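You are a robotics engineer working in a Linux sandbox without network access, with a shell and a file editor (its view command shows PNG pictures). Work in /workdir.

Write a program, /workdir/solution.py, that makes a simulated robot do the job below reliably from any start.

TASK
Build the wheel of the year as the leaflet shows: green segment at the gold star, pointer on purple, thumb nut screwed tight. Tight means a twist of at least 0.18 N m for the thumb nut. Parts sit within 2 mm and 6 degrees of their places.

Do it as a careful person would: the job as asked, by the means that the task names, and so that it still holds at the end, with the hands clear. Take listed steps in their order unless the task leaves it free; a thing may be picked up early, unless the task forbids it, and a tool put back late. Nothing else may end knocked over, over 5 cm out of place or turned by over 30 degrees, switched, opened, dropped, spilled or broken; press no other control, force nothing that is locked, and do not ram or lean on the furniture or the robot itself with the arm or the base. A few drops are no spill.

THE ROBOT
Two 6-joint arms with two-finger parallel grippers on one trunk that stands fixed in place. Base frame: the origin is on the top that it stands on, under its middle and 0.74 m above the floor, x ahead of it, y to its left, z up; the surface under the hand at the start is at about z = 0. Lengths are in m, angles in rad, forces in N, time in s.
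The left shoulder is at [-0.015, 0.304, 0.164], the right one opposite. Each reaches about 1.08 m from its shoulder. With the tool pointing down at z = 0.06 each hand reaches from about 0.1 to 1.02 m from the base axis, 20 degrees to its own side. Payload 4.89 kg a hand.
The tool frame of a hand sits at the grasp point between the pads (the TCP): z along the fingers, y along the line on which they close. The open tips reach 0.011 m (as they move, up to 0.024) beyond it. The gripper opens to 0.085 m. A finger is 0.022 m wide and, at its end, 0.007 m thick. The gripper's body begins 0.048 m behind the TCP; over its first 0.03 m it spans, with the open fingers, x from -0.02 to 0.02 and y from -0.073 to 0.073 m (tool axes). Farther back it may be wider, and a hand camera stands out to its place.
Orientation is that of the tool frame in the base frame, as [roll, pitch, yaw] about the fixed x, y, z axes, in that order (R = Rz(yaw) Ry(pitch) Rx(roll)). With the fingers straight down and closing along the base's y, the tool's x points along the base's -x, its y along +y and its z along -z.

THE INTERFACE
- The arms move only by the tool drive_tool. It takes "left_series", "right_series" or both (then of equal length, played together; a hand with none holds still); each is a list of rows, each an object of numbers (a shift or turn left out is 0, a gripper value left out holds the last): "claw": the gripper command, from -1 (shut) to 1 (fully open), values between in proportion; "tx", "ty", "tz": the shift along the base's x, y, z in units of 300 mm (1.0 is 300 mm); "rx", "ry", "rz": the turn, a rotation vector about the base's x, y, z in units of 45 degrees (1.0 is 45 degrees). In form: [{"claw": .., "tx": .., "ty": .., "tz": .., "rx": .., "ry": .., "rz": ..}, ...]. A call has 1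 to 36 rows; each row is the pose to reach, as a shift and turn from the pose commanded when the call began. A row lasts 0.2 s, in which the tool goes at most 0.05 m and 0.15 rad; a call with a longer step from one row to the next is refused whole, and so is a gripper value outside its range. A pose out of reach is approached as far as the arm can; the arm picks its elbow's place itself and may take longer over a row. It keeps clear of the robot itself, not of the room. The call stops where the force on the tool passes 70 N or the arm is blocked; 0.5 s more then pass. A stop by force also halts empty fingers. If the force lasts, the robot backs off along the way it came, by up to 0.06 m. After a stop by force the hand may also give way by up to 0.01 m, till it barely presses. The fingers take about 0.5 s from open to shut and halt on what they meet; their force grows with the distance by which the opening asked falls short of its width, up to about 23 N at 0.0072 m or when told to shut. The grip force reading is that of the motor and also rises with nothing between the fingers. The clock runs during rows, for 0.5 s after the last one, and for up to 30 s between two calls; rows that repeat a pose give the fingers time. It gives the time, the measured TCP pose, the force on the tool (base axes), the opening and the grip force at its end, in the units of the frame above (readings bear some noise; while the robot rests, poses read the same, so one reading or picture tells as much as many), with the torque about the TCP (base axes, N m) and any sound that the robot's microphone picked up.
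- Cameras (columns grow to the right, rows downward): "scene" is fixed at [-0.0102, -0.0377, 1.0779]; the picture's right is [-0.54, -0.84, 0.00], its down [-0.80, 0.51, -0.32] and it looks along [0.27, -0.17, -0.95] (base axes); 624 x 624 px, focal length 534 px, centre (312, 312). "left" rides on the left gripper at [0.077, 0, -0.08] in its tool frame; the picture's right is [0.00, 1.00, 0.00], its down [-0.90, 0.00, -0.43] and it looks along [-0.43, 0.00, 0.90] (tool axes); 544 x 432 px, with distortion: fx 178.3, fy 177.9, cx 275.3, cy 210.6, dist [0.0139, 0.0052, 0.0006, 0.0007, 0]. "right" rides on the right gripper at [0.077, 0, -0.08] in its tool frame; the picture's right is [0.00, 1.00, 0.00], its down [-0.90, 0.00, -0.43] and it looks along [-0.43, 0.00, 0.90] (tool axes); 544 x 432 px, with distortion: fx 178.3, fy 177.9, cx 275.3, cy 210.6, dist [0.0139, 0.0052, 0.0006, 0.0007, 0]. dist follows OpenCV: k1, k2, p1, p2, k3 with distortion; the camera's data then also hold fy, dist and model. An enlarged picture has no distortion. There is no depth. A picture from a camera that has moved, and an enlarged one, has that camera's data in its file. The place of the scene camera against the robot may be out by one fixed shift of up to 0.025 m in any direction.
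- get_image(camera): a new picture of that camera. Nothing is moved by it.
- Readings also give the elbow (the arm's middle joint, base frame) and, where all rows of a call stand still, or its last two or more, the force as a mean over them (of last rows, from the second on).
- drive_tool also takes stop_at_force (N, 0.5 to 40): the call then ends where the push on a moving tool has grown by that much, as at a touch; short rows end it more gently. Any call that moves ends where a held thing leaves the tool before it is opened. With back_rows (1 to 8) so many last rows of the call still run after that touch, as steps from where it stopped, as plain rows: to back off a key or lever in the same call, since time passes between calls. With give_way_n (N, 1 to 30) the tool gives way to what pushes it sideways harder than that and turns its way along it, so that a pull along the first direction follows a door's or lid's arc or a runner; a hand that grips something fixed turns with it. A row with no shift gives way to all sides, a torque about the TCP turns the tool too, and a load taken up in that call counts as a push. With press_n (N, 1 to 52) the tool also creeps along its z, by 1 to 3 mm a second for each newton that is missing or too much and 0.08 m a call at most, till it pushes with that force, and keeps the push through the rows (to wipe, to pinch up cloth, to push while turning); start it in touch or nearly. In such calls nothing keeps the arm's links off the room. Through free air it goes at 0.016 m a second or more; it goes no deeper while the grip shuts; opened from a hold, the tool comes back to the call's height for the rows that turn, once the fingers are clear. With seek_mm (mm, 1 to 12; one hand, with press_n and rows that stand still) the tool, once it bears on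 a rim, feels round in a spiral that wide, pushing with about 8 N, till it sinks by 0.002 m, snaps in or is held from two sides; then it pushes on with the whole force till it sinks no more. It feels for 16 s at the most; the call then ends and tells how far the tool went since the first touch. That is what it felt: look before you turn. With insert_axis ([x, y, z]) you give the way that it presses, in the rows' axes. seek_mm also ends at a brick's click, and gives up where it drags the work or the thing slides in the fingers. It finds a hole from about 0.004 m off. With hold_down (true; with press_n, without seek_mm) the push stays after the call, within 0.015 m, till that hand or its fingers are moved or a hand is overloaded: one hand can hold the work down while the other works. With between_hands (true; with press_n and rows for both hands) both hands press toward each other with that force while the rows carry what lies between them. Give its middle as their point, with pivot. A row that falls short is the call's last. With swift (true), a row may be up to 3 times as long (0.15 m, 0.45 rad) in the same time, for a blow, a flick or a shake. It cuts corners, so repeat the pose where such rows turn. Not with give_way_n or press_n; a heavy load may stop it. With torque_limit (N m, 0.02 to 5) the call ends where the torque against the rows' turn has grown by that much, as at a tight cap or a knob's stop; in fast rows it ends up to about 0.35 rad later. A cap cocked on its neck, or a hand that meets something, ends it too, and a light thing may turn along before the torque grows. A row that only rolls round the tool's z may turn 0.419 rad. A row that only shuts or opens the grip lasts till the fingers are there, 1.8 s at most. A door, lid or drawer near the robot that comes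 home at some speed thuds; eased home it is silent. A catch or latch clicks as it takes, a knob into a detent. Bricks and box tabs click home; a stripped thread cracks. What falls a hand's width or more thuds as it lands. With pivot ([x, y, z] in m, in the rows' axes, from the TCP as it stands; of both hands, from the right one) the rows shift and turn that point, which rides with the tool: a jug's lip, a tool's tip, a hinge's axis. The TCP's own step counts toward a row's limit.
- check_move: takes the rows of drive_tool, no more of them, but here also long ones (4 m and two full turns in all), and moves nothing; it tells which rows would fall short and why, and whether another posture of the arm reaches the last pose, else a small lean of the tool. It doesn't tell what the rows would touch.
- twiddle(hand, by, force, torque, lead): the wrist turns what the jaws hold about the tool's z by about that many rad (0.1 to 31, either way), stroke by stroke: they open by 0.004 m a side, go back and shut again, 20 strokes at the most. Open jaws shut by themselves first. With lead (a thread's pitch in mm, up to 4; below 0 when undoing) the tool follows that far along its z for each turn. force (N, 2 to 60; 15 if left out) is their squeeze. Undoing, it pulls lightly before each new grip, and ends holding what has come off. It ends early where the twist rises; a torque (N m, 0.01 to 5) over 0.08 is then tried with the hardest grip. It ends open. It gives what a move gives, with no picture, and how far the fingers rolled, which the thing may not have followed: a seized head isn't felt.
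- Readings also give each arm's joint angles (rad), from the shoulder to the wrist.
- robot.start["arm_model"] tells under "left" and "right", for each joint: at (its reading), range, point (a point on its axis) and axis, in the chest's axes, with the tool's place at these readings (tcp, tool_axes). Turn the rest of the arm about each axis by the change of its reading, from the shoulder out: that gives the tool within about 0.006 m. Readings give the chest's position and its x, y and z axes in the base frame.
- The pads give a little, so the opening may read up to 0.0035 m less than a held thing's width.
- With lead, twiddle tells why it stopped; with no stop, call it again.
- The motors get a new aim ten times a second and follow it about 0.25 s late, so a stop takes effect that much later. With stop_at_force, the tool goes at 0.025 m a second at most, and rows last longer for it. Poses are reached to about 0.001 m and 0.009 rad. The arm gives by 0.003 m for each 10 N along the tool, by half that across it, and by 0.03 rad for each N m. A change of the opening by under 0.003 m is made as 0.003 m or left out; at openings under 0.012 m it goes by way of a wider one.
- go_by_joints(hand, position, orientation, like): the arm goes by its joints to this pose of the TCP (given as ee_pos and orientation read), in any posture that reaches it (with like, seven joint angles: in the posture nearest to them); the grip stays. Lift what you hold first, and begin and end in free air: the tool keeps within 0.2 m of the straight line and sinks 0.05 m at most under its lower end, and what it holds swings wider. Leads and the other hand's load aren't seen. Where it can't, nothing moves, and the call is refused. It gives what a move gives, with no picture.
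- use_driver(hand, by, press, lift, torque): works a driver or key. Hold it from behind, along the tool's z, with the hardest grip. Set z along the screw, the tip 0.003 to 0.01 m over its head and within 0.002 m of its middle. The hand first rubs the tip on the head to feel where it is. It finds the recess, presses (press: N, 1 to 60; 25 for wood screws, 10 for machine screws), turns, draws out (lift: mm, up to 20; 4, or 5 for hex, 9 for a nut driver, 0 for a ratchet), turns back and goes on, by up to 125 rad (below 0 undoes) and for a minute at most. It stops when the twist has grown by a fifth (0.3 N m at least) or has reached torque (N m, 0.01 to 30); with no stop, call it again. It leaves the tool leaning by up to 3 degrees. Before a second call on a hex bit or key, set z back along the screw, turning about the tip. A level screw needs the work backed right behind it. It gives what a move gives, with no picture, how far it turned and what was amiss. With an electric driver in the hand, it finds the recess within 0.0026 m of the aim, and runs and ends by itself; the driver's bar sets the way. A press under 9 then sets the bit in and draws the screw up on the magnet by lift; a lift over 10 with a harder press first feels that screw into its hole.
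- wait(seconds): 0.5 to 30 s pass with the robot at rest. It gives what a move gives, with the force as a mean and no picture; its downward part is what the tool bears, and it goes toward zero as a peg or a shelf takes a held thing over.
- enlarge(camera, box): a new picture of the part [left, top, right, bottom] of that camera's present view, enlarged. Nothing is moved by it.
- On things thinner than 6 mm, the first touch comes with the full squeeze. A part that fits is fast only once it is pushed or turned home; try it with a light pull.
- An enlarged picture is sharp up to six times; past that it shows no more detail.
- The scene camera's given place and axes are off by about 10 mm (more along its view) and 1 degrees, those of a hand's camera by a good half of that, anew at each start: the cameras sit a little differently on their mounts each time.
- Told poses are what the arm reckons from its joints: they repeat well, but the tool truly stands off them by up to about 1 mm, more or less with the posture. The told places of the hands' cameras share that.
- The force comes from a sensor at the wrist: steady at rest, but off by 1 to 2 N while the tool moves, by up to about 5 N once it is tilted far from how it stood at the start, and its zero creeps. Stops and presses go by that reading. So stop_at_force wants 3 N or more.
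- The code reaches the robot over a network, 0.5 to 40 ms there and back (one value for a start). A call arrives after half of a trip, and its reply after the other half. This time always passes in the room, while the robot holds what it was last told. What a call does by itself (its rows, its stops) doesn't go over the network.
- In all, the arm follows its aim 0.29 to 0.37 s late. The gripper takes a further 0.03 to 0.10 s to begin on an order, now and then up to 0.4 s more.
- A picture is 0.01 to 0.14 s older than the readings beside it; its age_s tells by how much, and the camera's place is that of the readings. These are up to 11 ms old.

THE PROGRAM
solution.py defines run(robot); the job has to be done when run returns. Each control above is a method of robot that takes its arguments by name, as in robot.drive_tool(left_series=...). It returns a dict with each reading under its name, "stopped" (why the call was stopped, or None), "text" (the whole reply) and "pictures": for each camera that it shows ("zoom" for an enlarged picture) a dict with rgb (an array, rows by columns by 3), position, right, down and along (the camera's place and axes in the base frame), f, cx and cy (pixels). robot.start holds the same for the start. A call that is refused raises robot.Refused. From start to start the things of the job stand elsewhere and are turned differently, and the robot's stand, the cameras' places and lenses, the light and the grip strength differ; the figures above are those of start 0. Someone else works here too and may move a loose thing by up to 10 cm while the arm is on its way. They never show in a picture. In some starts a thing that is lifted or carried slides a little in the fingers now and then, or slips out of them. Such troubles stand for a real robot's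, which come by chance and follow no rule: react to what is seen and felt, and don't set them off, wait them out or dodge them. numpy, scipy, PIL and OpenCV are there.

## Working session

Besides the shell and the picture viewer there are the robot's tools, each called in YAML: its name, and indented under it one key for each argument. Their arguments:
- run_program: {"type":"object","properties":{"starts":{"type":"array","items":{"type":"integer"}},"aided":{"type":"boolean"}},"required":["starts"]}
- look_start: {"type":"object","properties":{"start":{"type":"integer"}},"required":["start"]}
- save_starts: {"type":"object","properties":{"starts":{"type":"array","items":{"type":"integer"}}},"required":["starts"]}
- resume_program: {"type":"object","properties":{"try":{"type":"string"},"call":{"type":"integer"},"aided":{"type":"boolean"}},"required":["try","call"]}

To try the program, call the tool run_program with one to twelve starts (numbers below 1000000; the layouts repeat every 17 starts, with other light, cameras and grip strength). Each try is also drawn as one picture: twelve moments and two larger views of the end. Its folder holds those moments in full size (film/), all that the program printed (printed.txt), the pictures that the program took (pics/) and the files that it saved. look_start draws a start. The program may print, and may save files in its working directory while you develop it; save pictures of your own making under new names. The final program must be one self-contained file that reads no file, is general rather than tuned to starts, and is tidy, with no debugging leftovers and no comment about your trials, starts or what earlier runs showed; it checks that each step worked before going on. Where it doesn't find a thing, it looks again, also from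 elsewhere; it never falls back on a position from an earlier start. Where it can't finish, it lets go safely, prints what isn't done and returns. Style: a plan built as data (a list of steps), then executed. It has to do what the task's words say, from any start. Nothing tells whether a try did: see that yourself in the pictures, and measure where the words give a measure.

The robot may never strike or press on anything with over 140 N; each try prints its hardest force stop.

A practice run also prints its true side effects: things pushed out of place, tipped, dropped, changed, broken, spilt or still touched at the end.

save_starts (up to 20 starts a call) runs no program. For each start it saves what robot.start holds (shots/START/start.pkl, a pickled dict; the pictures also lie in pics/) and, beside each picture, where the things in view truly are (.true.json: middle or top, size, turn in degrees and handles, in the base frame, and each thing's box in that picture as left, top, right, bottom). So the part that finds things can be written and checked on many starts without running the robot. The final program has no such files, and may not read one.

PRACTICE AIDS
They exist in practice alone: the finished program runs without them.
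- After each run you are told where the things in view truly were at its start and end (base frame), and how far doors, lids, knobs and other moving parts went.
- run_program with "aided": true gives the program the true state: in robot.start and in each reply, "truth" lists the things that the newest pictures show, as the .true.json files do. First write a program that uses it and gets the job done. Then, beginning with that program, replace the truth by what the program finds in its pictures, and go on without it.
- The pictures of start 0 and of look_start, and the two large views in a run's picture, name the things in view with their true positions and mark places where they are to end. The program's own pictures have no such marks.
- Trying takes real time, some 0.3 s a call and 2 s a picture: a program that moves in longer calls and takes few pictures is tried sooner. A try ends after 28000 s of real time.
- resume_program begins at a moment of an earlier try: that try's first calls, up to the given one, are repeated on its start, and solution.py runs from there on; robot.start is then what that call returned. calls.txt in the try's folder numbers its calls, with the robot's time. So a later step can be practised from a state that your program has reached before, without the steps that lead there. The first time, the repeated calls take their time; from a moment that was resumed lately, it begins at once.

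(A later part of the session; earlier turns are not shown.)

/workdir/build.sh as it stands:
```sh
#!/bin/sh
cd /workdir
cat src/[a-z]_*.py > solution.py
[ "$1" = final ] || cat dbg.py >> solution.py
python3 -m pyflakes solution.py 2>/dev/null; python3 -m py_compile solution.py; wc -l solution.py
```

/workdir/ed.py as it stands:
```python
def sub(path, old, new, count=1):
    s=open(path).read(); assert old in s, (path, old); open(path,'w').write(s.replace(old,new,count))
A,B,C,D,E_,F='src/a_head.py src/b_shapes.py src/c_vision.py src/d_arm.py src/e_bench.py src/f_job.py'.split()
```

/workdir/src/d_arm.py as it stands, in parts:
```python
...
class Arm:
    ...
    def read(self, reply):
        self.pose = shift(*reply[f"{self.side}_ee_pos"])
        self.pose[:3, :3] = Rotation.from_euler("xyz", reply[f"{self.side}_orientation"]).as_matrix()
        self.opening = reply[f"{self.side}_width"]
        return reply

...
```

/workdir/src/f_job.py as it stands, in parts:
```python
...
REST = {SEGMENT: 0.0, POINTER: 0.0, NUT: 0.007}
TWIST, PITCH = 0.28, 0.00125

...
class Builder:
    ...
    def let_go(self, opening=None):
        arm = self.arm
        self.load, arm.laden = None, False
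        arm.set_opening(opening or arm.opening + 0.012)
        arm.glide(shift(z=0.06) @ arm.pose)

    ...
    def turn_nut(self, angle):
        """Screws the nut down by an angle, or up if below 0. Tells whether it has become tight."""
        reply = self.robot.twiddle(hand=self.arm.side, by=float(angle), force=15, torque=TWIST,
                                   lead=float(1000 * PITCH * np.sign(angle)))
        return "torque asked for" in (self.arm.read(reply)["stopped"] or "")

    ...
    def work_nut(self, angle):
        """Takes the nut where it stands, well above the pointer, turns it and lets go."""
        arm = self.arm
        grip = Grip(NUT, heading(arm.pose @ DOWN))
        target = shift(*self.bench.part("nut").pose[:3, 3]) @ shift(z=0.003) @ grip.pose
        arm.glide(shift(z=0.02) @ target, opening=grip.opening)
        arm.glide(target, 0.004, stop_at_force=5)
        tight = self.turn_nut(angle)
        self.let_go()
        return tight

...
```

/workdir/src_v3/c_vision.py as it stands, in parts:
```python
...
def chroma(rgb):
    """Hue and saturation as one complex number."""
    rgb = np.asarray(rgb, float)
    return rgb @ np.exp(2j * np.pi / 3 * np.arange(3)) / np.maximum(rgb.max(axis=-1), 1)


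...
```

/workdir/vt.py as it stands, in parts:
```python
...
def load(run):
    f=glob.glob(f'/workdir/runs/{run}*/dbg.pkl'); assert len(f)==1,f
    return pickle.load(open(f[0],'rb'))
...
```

```bash
cd /workdir && cat > solution.py <<'EOF'
import numpy as np
def run(robot):
    def yaw():
        r = robot.get_image(camera="right")
        return [x["yaw"] for x in r["truth"] if x["name"] in ("thumb nut", "slate disc")]
    for by, tq in [(20, 0.25), (1.5, 0.25)]:
        r = robot.twiddle(hand="right", by=by, force=15, torque=tq, lead=1.25)
        print(tq, [l for l in r["text"].split("\n") if l.startswith(("fingers", "stopped"))], yaw())
    r = robot.drive_tool(right_series=[{"claw": -1}] * 3)
    print("grip", r["right_grasp_force"], r["right_width"], r["right_torque"])
    y0 = r["right_orientation"][2]
    for step in [0.004] * 6 + [0.02] * 3 + [0.1] * 3:
        r = robot.drive_tool(right_series=[{"rz": -step / (np.pi / 4)}])
        t = [robot.wait(seconds=0.5)["right_torque"][2] for _ in range(3)]
        print(step, "rolled", round(r["right_orientation"][2] - y0, 3), "Tz", r["right_torque"][2], t)
    print(yaw())
    robot.drive_tool(right_series=[{"claw": 0.1}] * 3)
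    print(yaw())
EOF
```

```text
(no output)
```

resume_program:
  try: "015_start47"
  call: 321
  aided: true

```text
start 47: the program ran to its end; ended at 674 s after 56 calls; force stops 0; side effects: none; picture: runs/017_start47/film.png
truly, at the start (base frame, m): slate disc middle [0.268, 0.048, 0.027], turned -91.0 degrees; yule segment middle [0.03, -0.199, 0.008], turned -23.0 degrees; imbolc segment middle [0.303, 0.388, 0.008], turned 133.0 degrees; ostara segment middle [0.366, -0.316, 0.008], turned -143.0 degrees; beltane segment middle [0.074, 0.135, 0.008], turned 173.0 degrees; litha segment middle [0.207, 0.24, 0.008], turned -77.0 degrees; lammas segment middle [0.248, -0.401, 0.008], turned 54.0 degrees; samhain segment middle [0.262, -0.172, 0.008], turned -120.0 degrees; pointer middle [0.312, 0.271, 0.005], turned 178.0 degrees; thumb nut middle [0.421, -0.182, 0.009], turned 153.0 degrees; leaflet middle [0.578, 0.167, 0.133], turned -95.0 degrees; glitter jar middle [0.46, -0.5, 0.026], turned -90.0 degrees
truly, at the end (base frame, m): slate disc middle [0.267, 0.048, 0.027], turned -91.0 degrees; yule segment middle [0.344, 0.047, 0.024], turned -91.0 degrees; imbolc segment middle [0.321, -0.007, 0.024], turned -136.0 degrees; ostara segment middle [0.267, -0.029, 0.024], turned 179.0 degrees; beltane segment middle [0.212, -0.006, 0.024], turned 134.0 degrees; litha segment middle [0.191, 0.048, 0.024], turned 90.0 degrees; lammas segment middle [0.214, 0.103, 0.024], turned 44.0 degrees; mabon segment middle [0.268, 0.125, 0.024], turned -1.0 degrees; samhain segment middle [0.322, 0.101, 0.024], turned -46.0 degrees; pointer middle [0.285, 0.065, 0.038], turned -45.0 degrees; thumb nut middle [0.267, 0.048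, 0.051], turned 136.0 degrees; leaflet middle [0.578, 0.167, 0.133], turned -95.0 degrees; journal middle [0.34, 0.64, 0.009], turned -101.0 degrees
0.25 ['fingers rolled: 14.224', 'stopped: the twist at the wrist rose to the torque asked for'] [-91.0, 138.0]
0.25 ['fingers rolled: 0.0', 'stopped: the twist at the wrist rose to the torque asked for'] [-91.0, 137.0]
grip 23.7 0.0283 [0.28, 0.23, -0.09]
0.004 rolled 0.0 Tz -0.03 [0.03, -0.06, 0.06]
0.004 rolled 0.0 Tz 0.0 [0.11, -0.03, 0.03]
0.004 rolled -0.003 Tz 0.2 [0.15, 0.09, 0.06]
0.004 rolled -0.006 Tz 0.14 [0.07, 0.03, 0.0]
0.004 rolled -0.01 Tz 0.1 [0.18, 0.03, 0.11]
0.004 rolled -0.015 Tz 0.24 [0.07, 0.22, 0.1]
0.02 rolled -0.025 Tz 0.42 [0.33, 0.23, 0.14]
0.02 rolled -0.048 Tz 0.38 [0.35, 0.26, 0.21]
0.02 rolled -0.069 Tz 0.38 [0.31, 0.18, 0.17]
0.1 rolled -0.171 Tz 0.28 [0.19, 0.12, 0.14]
0.1 rolled -0.274 Tz 0.24 [0.13, 0.18, 0.08]
0.1 rolled -0.375 Tz 0.14 [0.09, 0.08, 0.03]
[-91.0, 136.0]
[-91.0, 136.0]
```

```bash
cd /workdir && cat > e2.py <<'EOF'
from ed import *
sub(F,'''        tight = self.turn_nut(angle)
        self.let_go()
''','''        tight = self.turn_nut(angle) and self.turn_nut(np.copysign(1.5, angle))
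        self.let_go()
''')
sub(F,'''        """Takes the nut where it stands, well above the pointer, turns it and lets go."""''',
'''        """Turns the nut where it stands and lets go. Tells whether it has held the twist twice over."""''')
sub(F,"TWIST, PITCH = 0.28, 0.00125","TWIST, PITCH = 0.26, 0.00125")
EOF
python3 e2.py; ./build.sh; python3 summ.py 015 | grep -v '^$' | cut -c1-330
```

```text
1284 solution.py
## 015_start36
38.9    mount [-9.9, 0.0, 8.8, 0.4, 0.3, -0.2] disc [340.3, -66.4, 0.1, 0.0, 0.0, -10.5] missing ['yellow', 'pink', 'red', 'nut'] 7
78.5    mount [-1.5, -8.5, 2.5, 0.5, 0.1, -0.4] disc [341.3, -65.1, 0.1, 0.0, 0.0, -10.3] missing [] 10
78.5 green: l(lean 0,w05) low49.0 low39.5 F[10.5, -3.6, 0.5]@lower_home/place
133.1 white: l(lean 0,w05) !!from close by, this is not the white part')
141.0 white: l(lean 0,w05) slid[-0.1, 0.2, -2.3, -0.0, 0.1, 0.1] low58.9 low42.9
168.0 yellow: r(lean 0,w05) low39.2
199.5 pink: l(lean 0,w05) adj low48.3 low38.0 F[-10.1, -6.9, 7.2]@lower_home/place
246.8 orange: l(lean 0,w05) low39.2
270.6 red: l(lean 15,w071) SET_DOWN r(lean 0,w05) slid[2.4, 1.0, -0.9, -0.0, -2.9, -0.4] adj low40.0
349.7 blue: r(lean 0,w05) slid[2.0, 1.2, -2.9, -0.0, -0.8, -0.2] adj low52.1 low41.1 F[-4.7, 3.5, 8.2]@lower_home/place
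408.3 purple: r(lean 0,w05) low39.5
428.6 inspect:
430.7 pointer: l(lean 0,w036) slid[-2.6, 0.0, 2.0, -0.0, 0.4, -0.1] adj low65.8 low58.3
463.5 nut: r(lean 0,w03) adj low75.8 tw(6.283,)
518.6 tighten: h49.2 tw(17.628,) h46.5 tw(13.788,T) h42.8
669.9 inspect: h42.9 h42.9
   q: {'check_place': [0.86, 0.88, 0.9], 'measure_hold': [0.78, 0.78, 0.79], 'fit_disc': [0.7, 0.72, 0.73], 'is_seated': [0.37, 0.61, 0.63], 'nut_height': [0.67, 0.8, 0.82]}
## 015_start38
38.1    mount [-0.9, -4.2, 8.5, -0.4, -0.2, -0.3] disc [283.3, -13.8, 0.1, 0.0, 0.0, 6.7] missing [] 10
77.2    mount [2.2, -3.5, -5.7, 0.3, 0.3, 0.3] disc [282.7, -14.5, -0.1, 0.0, 0.0, 6.7] missing [] 10
77.2 green: l(lean 0,w05) low39.3
111.4 white: l(lean 0,w05) FIND_AGAIN found[268.5, 465.2, 0.0, 0.0, 0.0, 33.9] !!the part was not where it had been seen')
122.9 white: l(lean 15,w05) low51.4 low41.9
153.8 yellow: r(lean 0,w05) low39.8
183.4 pink: l(lean 0,w05) adj low38.7
210.7 orange: l(lean 0,w05) low39.4
231.6 red: l(lean 0,w05) low39.5
268.8 blue: r(lean 0,w05) low39.3
304.4 purple: r(lean 0,w05) low49.0 low39.2
342.7 inspect:
345.9 pointer: l(lean 0,w036) low63.7 low56.9
377.4 nut: r(lean 0,w03) adj low76.7 tw(6.283,)
430.3 tighten: h48.5 tw(18.151,) h45.1 tw(13.718,T) h42.2
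580.5 inspect: h42.5 h42.8
   q: {'check_place': [0.0, 0.89, 0.92], 'measure_hold': [0.9, 0.94, 0.95], 'fit_disc': [0.7, 0.73, 0.74], 'is_seated': [0.74, 0.77, 0.78], 'nut_height': [0.89, 0.9, 0.91]}
## 015_start40
39.2    mount [3.1, 3.0, -7.5, -0.1, 0.2, 0.3] disc [313.8, 83.7, -0.1, 0.0, 0.0, 6.9] missing [] 10
78.2    mount [-2.4, 5.2, -5.1, 0.5, -0.2, 0.6] disc [315.0, 83.0, -0.1, 0.0, 0.0, 6.9] missing [] 11
78.2 green: r(lean 0,w05) low49.1 low39.8
106.1 white: l(lean 0,w05) low39.7
138.0 yellow: r(lean 0,w05) adj low39.1
165.4 pink: r(lean 0,w05) adj low39.5
199.9 orange: l(lean 0,w05) low39.1
233.9 red: l(lean 0,w05) low39.5
268.4 blue: r(lean 0,w05) adj low39.6
307.0 purple: r(lean 0,w05) low39.2
329.1 inspect:
332.7 pointer: l(lean 0,w036) adj low57.9
367.8 nut: r(lean 0,w03) adj low76.7 tw(6.283,)
419.2 tighten: h49.0 tw(17.977,) h45.8 tw(13.718,T) h42.4
568.9 inspect: h42.8 h43.0
   q: {'check_place': [0.92, 0.96, 0.98], 'measure_hold': [0.88, 0.91, 0.92], 'fit_disc': [0.68, 0.71, 0.76], 'is_seated': [0.65, 0.71, 0.73], 'nut_height': [0.86, 0.86, 0.91]}
## 015_start44
38.9    mount [3.3, 2.4, -2.1, 0.3, 0.1, 0.5] disc [287.0, 12.3, -0.1, 0.0, 0.0, 0.0] missing ['blue'] 9
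78.0    mount [2.3, -3.2, -3.9, 0.5, 0.2, 0.4] disc [287.2, 10.9, -0.0, 0.0, 0.0, -0.0] missing [] 10
78.0 green: r(lean 0,w05) adj low38.3
102.0 white: l(lean 0,w05) low39.4
136.6 yellow: r(lean 0,w05) adj low49.0 low38.5
181.0 pink: l(lean 0,w05) adj low39.2
209.5 orange: l(lean 0,w05) low39.2
234.4 red: l(lean 0,w05) SLIP@travel/place [186.6, -180.0, 71.5] !!the part has slipped from the fingers')
259.8 red: FIND_AGAIN found[174.2, -218.8, 0.0, 0.0, 0.0, -127.6] l(lean 0,w05) slid[3.4, 0.5, -6.2, 0.0, -0.4, 0.5] adj low45.5
298.9 blue: l(lean 0,w05) low39.0
322.1 purple: r(lean 0,w05) adj low39.2
351.7 inspect:
353.6 pointer: l(lean 0,w036) adj low63.5 low58.3
385.3 nut: r(lean 0,w03) low76.6 tw(6.283,)
437.9 tighten: h49.1 tw(17.453,) h45.4 tw(14.224,T) h42.5
590.8 inspect: h42.8 h42.7
   q: {'check_place': [0.74, 0.87, 0.94], 'measure_hold': [0.69, 0.77, 0.87], 'fit_disc': [0.69, 0.7, 0.71], 'is_seated': [0.59, 0.65, 0.68], 'nut_height': [0.79, 0.82, 0.82]}
## 015_start46
37.9    mount [-1.7, -3.3, 12.9, -0.2, -0.2, 0.1] disc [275.5, -19.7, 0.2, 0.0, 0.0, 10.1] missing ['pink'] 9
77.0    mount [-2.7, -0.1, 5.2, 0.4, -0.1, 0.0] disc [274.1, -19.6, 0.1, 0.0, 0.0, 10.2] missing [] 10
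77.0 green: l(lean 0,w05) low38.9
113.3 white: l(lean 0,w05) low48.3 low39.0 F[-4.6, 3.3, 8.5]@lower_home/place
155.5 yellow: r(lean 0,w05) slid[4.9, 0.4, -4.3, 0.0, 0.0, 0.2] adj low43.3
189.8 pink: r(lean 0,w05) low39.5
222.8 orange: l(lean 0,w05) low39.8
255.5 red: l(lean 0,w05) low39.4
292.9 blue: r(lean 0,w05) SLIP@pick/fetch [185.6, 240.8, 48.4] !!the part has slipped from the fingers')
320.8 blue: FIND_AGAIN found[184.3, 241.2, 0.0, 0.0, 0.0, -157.5] r(lean 0,w05) slid[-3.2, -0.8, -4.0, -0.0, 0.1, 0.1] adj low43.3
354.6 purple: r(lean 0,w05) low39.9
378.7 inspect:
381.8 pointer: l(lean 0,w036) slid[-1.6, -1.1, 2.2, 0.0, 0.5, 0.3] adj low64.5 low58.1
414.1 nut: r(lean 0,w03) low76.9 tw(6.283,)
464.6 tighten: h48.9 tw(18.151,) h45.2 tw(13.84,T) h42.5
615.0 inspect: h42.5 h42.9
   q: {'check_place': [0.89, 0.92, 0.92], 'measure_hold': [0.77, 0.85, 0.86], 'fit_disc': [0.52, 0.56, 0.64], 'is_seated': [0.72, 0.73, 0.77], 'nut_height': [0.88, 0.89, 0.91]}
## 015_start47
38.5    mount [-0.7, 5.0, -0.5, 0.5, -0.2, 0.1] disc [267.7, 47.6, -0.0, 0.0, 0.0, -0.6] missing ['pink', 'red', 'blue'] 7
77.0    mount [3.6, -7.2, -1.8, -0.1, 0.0, -0.3] disc [267.4, 49.0, 0.0, 0.0, 0.0, -0.6] missing [] 10
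77.0 green: l(lean 0,w05) low49.3 low39.4
118.4 white: l(lean 0,w05) !!from close by, this is not the white part')
123.6 white: r(lean 0,w05) slid[-0.9, -0.4, -4.8, 0.0, 0.1, -0.1] low53.7 low44.2
163.8 yellow: r(lean 0,w05) slid[0.8, -0.5, -5.0, 0.0, 0.2, 0.1] low43.7
183.5 pink: l(lean 0,w05) low39.2
211.5 orange: r(lean 0,w05) slid[1.5, 0.6, -6.7, -0.0, 0.1, 0.0] low46.4
241.8 red: l(lean 0,w05) slid[0.4, -1.0, -3.3, -0.0, -0.3, 0.4] low42.1
279.0 blue: r(lean 0,w05) SLIP@travel/place [113.1, 243.0, 72.1] !!the part has slipped from the fingers')
306.9 blue: FIND_AGAIN found[77.6, 260.3, 0.0, 0.0, 0.0, -109.5] r(lean 0,w05) low39.5
335.7 purple: r(lean 0,w05) adj low39.2
358.6 inspect:
360.5 pointer: l(lean 0,w036) SLIP@travel/place [318.1, 265.7, 87.5] !!the part has slipped from the fingers')
382.5 pointer: FIND_AGAIN found[321.3, 285.4, 0.0, 0.0, 0.0, -108.5] l(lean 0,w036) adj low60.1
415.1 nut: r(lean 0,w03) adj low76.6 tw(6.283,)
466.5 tighten: h48.9 tw(17.802,) h46.0 tw(14.224,T) h43.2
615.8 inspect: h42.7 h42.9
   q: {'check_place': [0.84, 0.9, 0.91], 'measure_hold': [0.78, 0.9, 0.92], 'fit_disc': [0.78, 0.79, 0.81], 'is_seated': [0.53, 0.66, 0.8], 'nut_height': [0.85, 0.89, 0.9]}
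## 015_start48
37.3    mount [2.8, -1.7, -1.2, 0.4, -0.4, 0.2] disc [276.2, -6.3, -0.0, 0.0, 0.0, 3.8] missing [] 10
75.7    mount [4.4, -0.3, -15.8, 0.8, -0.1, -0.6] disc [277.4, -7.0, -0.2, 0.0, 0.0, 3.8] missing [] 10
75.7 green: r(lean 0,w05) low48.4 low38.3 F[0.0, 6.9, 2.2]@lower_home/place
113.6 white: l(lean 0,w05) adj low39.3
144.8 yellow: r(lean 0,w05) adj low39.5
170.2 pink: l(lean 0,w05) low38.8
196.1 orange: l(lean 0,w05) SLIP@travel/place [309.7, 175.1, 72.3] !!the part has slipped from the fingers')
209.2 orange: FIND_AGAIN found[321.6, 193.2, 0.0, 0.0, 0.0, -122.3] l(lean 0,w05) low39.7
243.4 red: l(lean 0,w05) low39.8
284.4 blue: r(lean 0,w05) adj low49.4 low39.4
326.1 purple: r(lean 0,w05) adj low54.3 low38.1
349.8 inspect:
351.7 pointer: l(lean 0,w036) slid[-2.9, 0.2, -1.4, -0.0, 1.8, 0.5] adj low63.8 low58.0
394.4 nut: r(lean 0,w03) low75.5 tw(6.283,)
443.1 tighten: h49.0 tw(17.977,) h45.1 tw(14.172,T) h42.3
593.0 inspect: h42.4 h42.6
   q: {'check_place': [0.89, 0.9, 0.9], 'measure_hold': [0.84, 0.84, 0.93], 'fit_disc': [0.58, 0.61, 0.64], 'is_seated': [0.75, 0.78, 0.79], 'nut_height': [0.8, 0.89, 0.89]}
```

View /workdir/runs/015_start36/film.png

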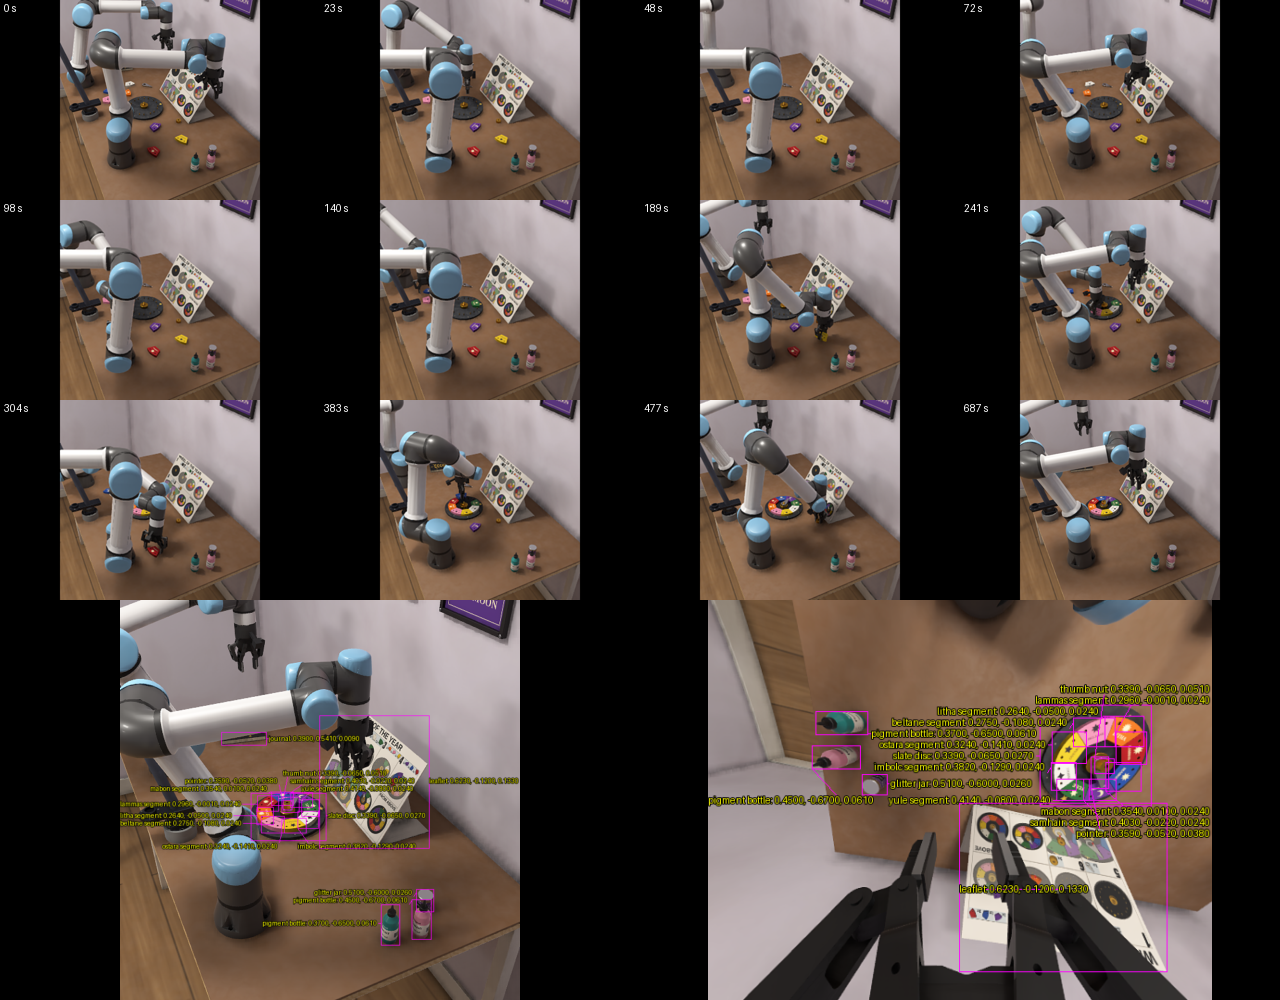

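```bash
cd /workdir && ./build.sh final && python3 - <<'EOF'
import ast,re,collections
src=open('solution.py').read()
t=ast.parse(src)
names=[]
for n in ast.walk(t):
    if isinstance(n,(ast.FunctionDef,ast.ClassDef)): names.append(n.name)
for n in t.body:
    if isinstance(n,ast.Assign):
        for x in ast.walk(n.targets[0]):
            if isinstance(x,ast.Name): names.append(x.id)
    if isinstance(n,(ast.Import,ast.ImportFrom)): names+= [a.asname or a.name for a in n.names]
attrs={n.attr for n in ast.walk(t) if isinstance(n,ast.Attribute) and isinstance(n.ctx,ast.Store)}
print([n for n in set(names)|attrs if len(re.findall(r'\b'+n+r'\b',src))<2])
print([ (i+1,len(l)) for i,l in enumerate(src.split('\n')) if len(l)>120])
EOF
grep -n -i -E "start|trial|debug|run " solution.py | head -20
```

```text
1206 solution.py
['run']
[]
70:def rotation_between(start, end):
72:    return Rotation.from_matrix(end[:3, :3] @ start[:3, :3].T).as_rotvec()
109:def circle(radius, x=0.0, y=0.0, count=16, start=0.0):
110:    angles = start + np.arange(count) * 2 * np.pi / count
160:    edges = [edge(outline, 0.010), edge(circle(0.0101, count=8, start=np.pi / 8), 0.010)]
436:        self.base = np.add(robot.start["arm_model"][side]["point"][0], robot.start["chest position"])[:2]
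437:        self.read(robot.start)
438:        self.lens = robot.start["pictures"][side]
540:        start, end = self.polar(self.pose), self.polar(target)
542:            up, down = climb(start, height), climb(end, height)
592:    spikes, notches = circle(0.005, MARK_RADIUS, count=5), circle(0.0085, MARK_RADIUS, count=5, start=np.pi / 5)
```

```bash
cd /workdir && ls view pics | head -40; ls runs/002_start1/pics | head -30; ls runs/015_start36/film
```

```text
pics:

view:
a.png
leaf1.png
leaf4.png
leaf9.png
m0.png
m12.png
m6.png
z1.png
z4.png
z9.png
000_left.json
000_left.png
000_right.json
000_right.png
000_scene.json
000_scene.png
00_0s.png
01_23s.png
02_48s.png
03_72s.png
04_98s.png
05_140s.png
06_189s.png
07_241s.png
08_304s.png
09_383s.png
10_477s.png
11_687s.png
```

View /workdir/view/leaf4.png

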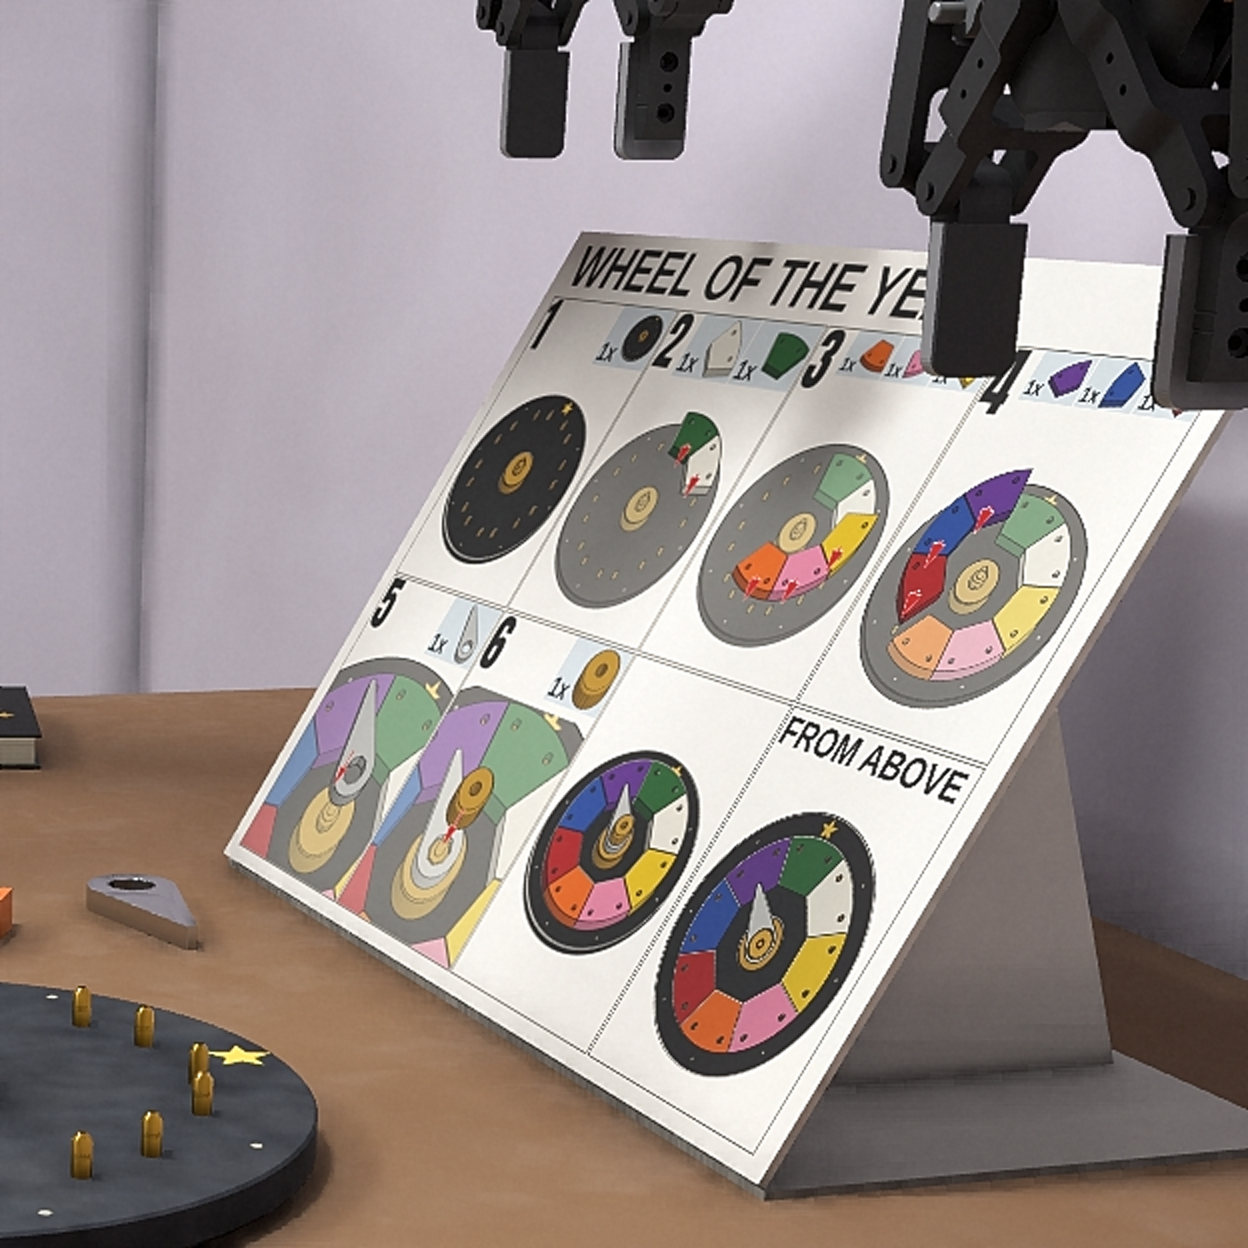

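```bash
cd /workdir && cat > t13.py <<'EOF'
from vt import *
import collections
P={c:chroma(PAINTS[c]) for c in COLOURS}
rows=collections.defaultdict(list)
for f in sorted(glob.glob('runs/01[1345]*/dbg.pkl')):
    d=pickle.load(open(f,'rb'))
    for pose,col,cert in d['parts']:
        if abs(pose[2,3]-0.016)<0.002 and cert>1:
            ds=sorted((abs(col-P[c]),c) for c in COLOURS)
            rows[ds[0][1]].append((round(ds[0][0]/ds[1][0],2),ds[1][1],f.split('/')[1][4:],np.round(col,2)))
for c in COLOURS: print(c,np.round(P[c],2),len(rows[c]),'mean',np.round(np.mean([r[3] for r in rows[c]]),2),sorted(rows[c],key=lambda r:-r[0])[:3])
EOF
python3 t13.py | sed 's/np\.[a-z0-9]*//g'
```

```text
green (-0.17+0.43j) 23 mean (-0.31+0.41j) [((0.37), 'white', 'start21', (-0.37+0.36j)), ((0.36), 'white', 'start25', (-0.36+0.37j)), ((0.34), 'white', 'start27', (-0.36+0.39j))]
white (0.08+0.05j) 23 mean (0.09+0.04j) [((0.39), 'pink', 'start37', (-0.05-0.02j)), ((0.38), 'pink', 'start37', (-0.05-0.01j)), ((0.36), 'pink', 'start44', (0.17+0.08j))]
yellow (0.46+0.56j) 23 mean (0.5+0.58j) [((0.32), 'orange', 'start24', (0.56+0.59j)), ((0.24), 'orange', 'start27', (0.54+0.56j)), ((0.23), 'orange', 'start22', (0.53+0.55j))]
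pink (0.32-0.12j) 23 mean (0.34-0.11j) [((0.4), 'red', 'start24', (0.43-0.05j)), ((0.39), 'white', 'start37', (0.24-0.1j)), ((0.29), 'white', 'start25', (0.25-0.17j))]
orange (0.64+0.28j) 23 mean (0.69+0.29j) [((0.35), 'red', 'start48', (0.74+0.27j)), ((0.31), 'red', 'start24', (0.73+0.31j)), ((0.31), 'red', 'start18', (0.73+0.29j))]
red (0.76+0j) 23 mean (0.8-0.01j) [((0.26), 'orange', 'start24', (0.86-0.01j)), ((0.26), 'orange', 'start28', (0.86-0.02j)), ((0.24), 'orange', 'start18', (0.85-0.01j))]
blue (-0.46-0.42j) 22 mean (-0.46-0.43j) [((0.12), 'purple', 'start25', (-0.51-0.47j)), ((0.11), 'purple', 'start34', (-0.4-0.4j)), ((0.1), 'purple', 'start21', (-0.5-0.46j))]
purple (0.09-0.52j) 21 mean (0.06-0.52j) [((0.35), 'blue', 'start21', (-0.06-0.51j)), ((0.33), 'blue', 'start25', (-0.05-0.55j)), ((0.22), 'blue', 'start28', (-0.01-0.53j))]
```

```bash
cd /workdir && ./build.sh
```

```text
1284 solution.py
```

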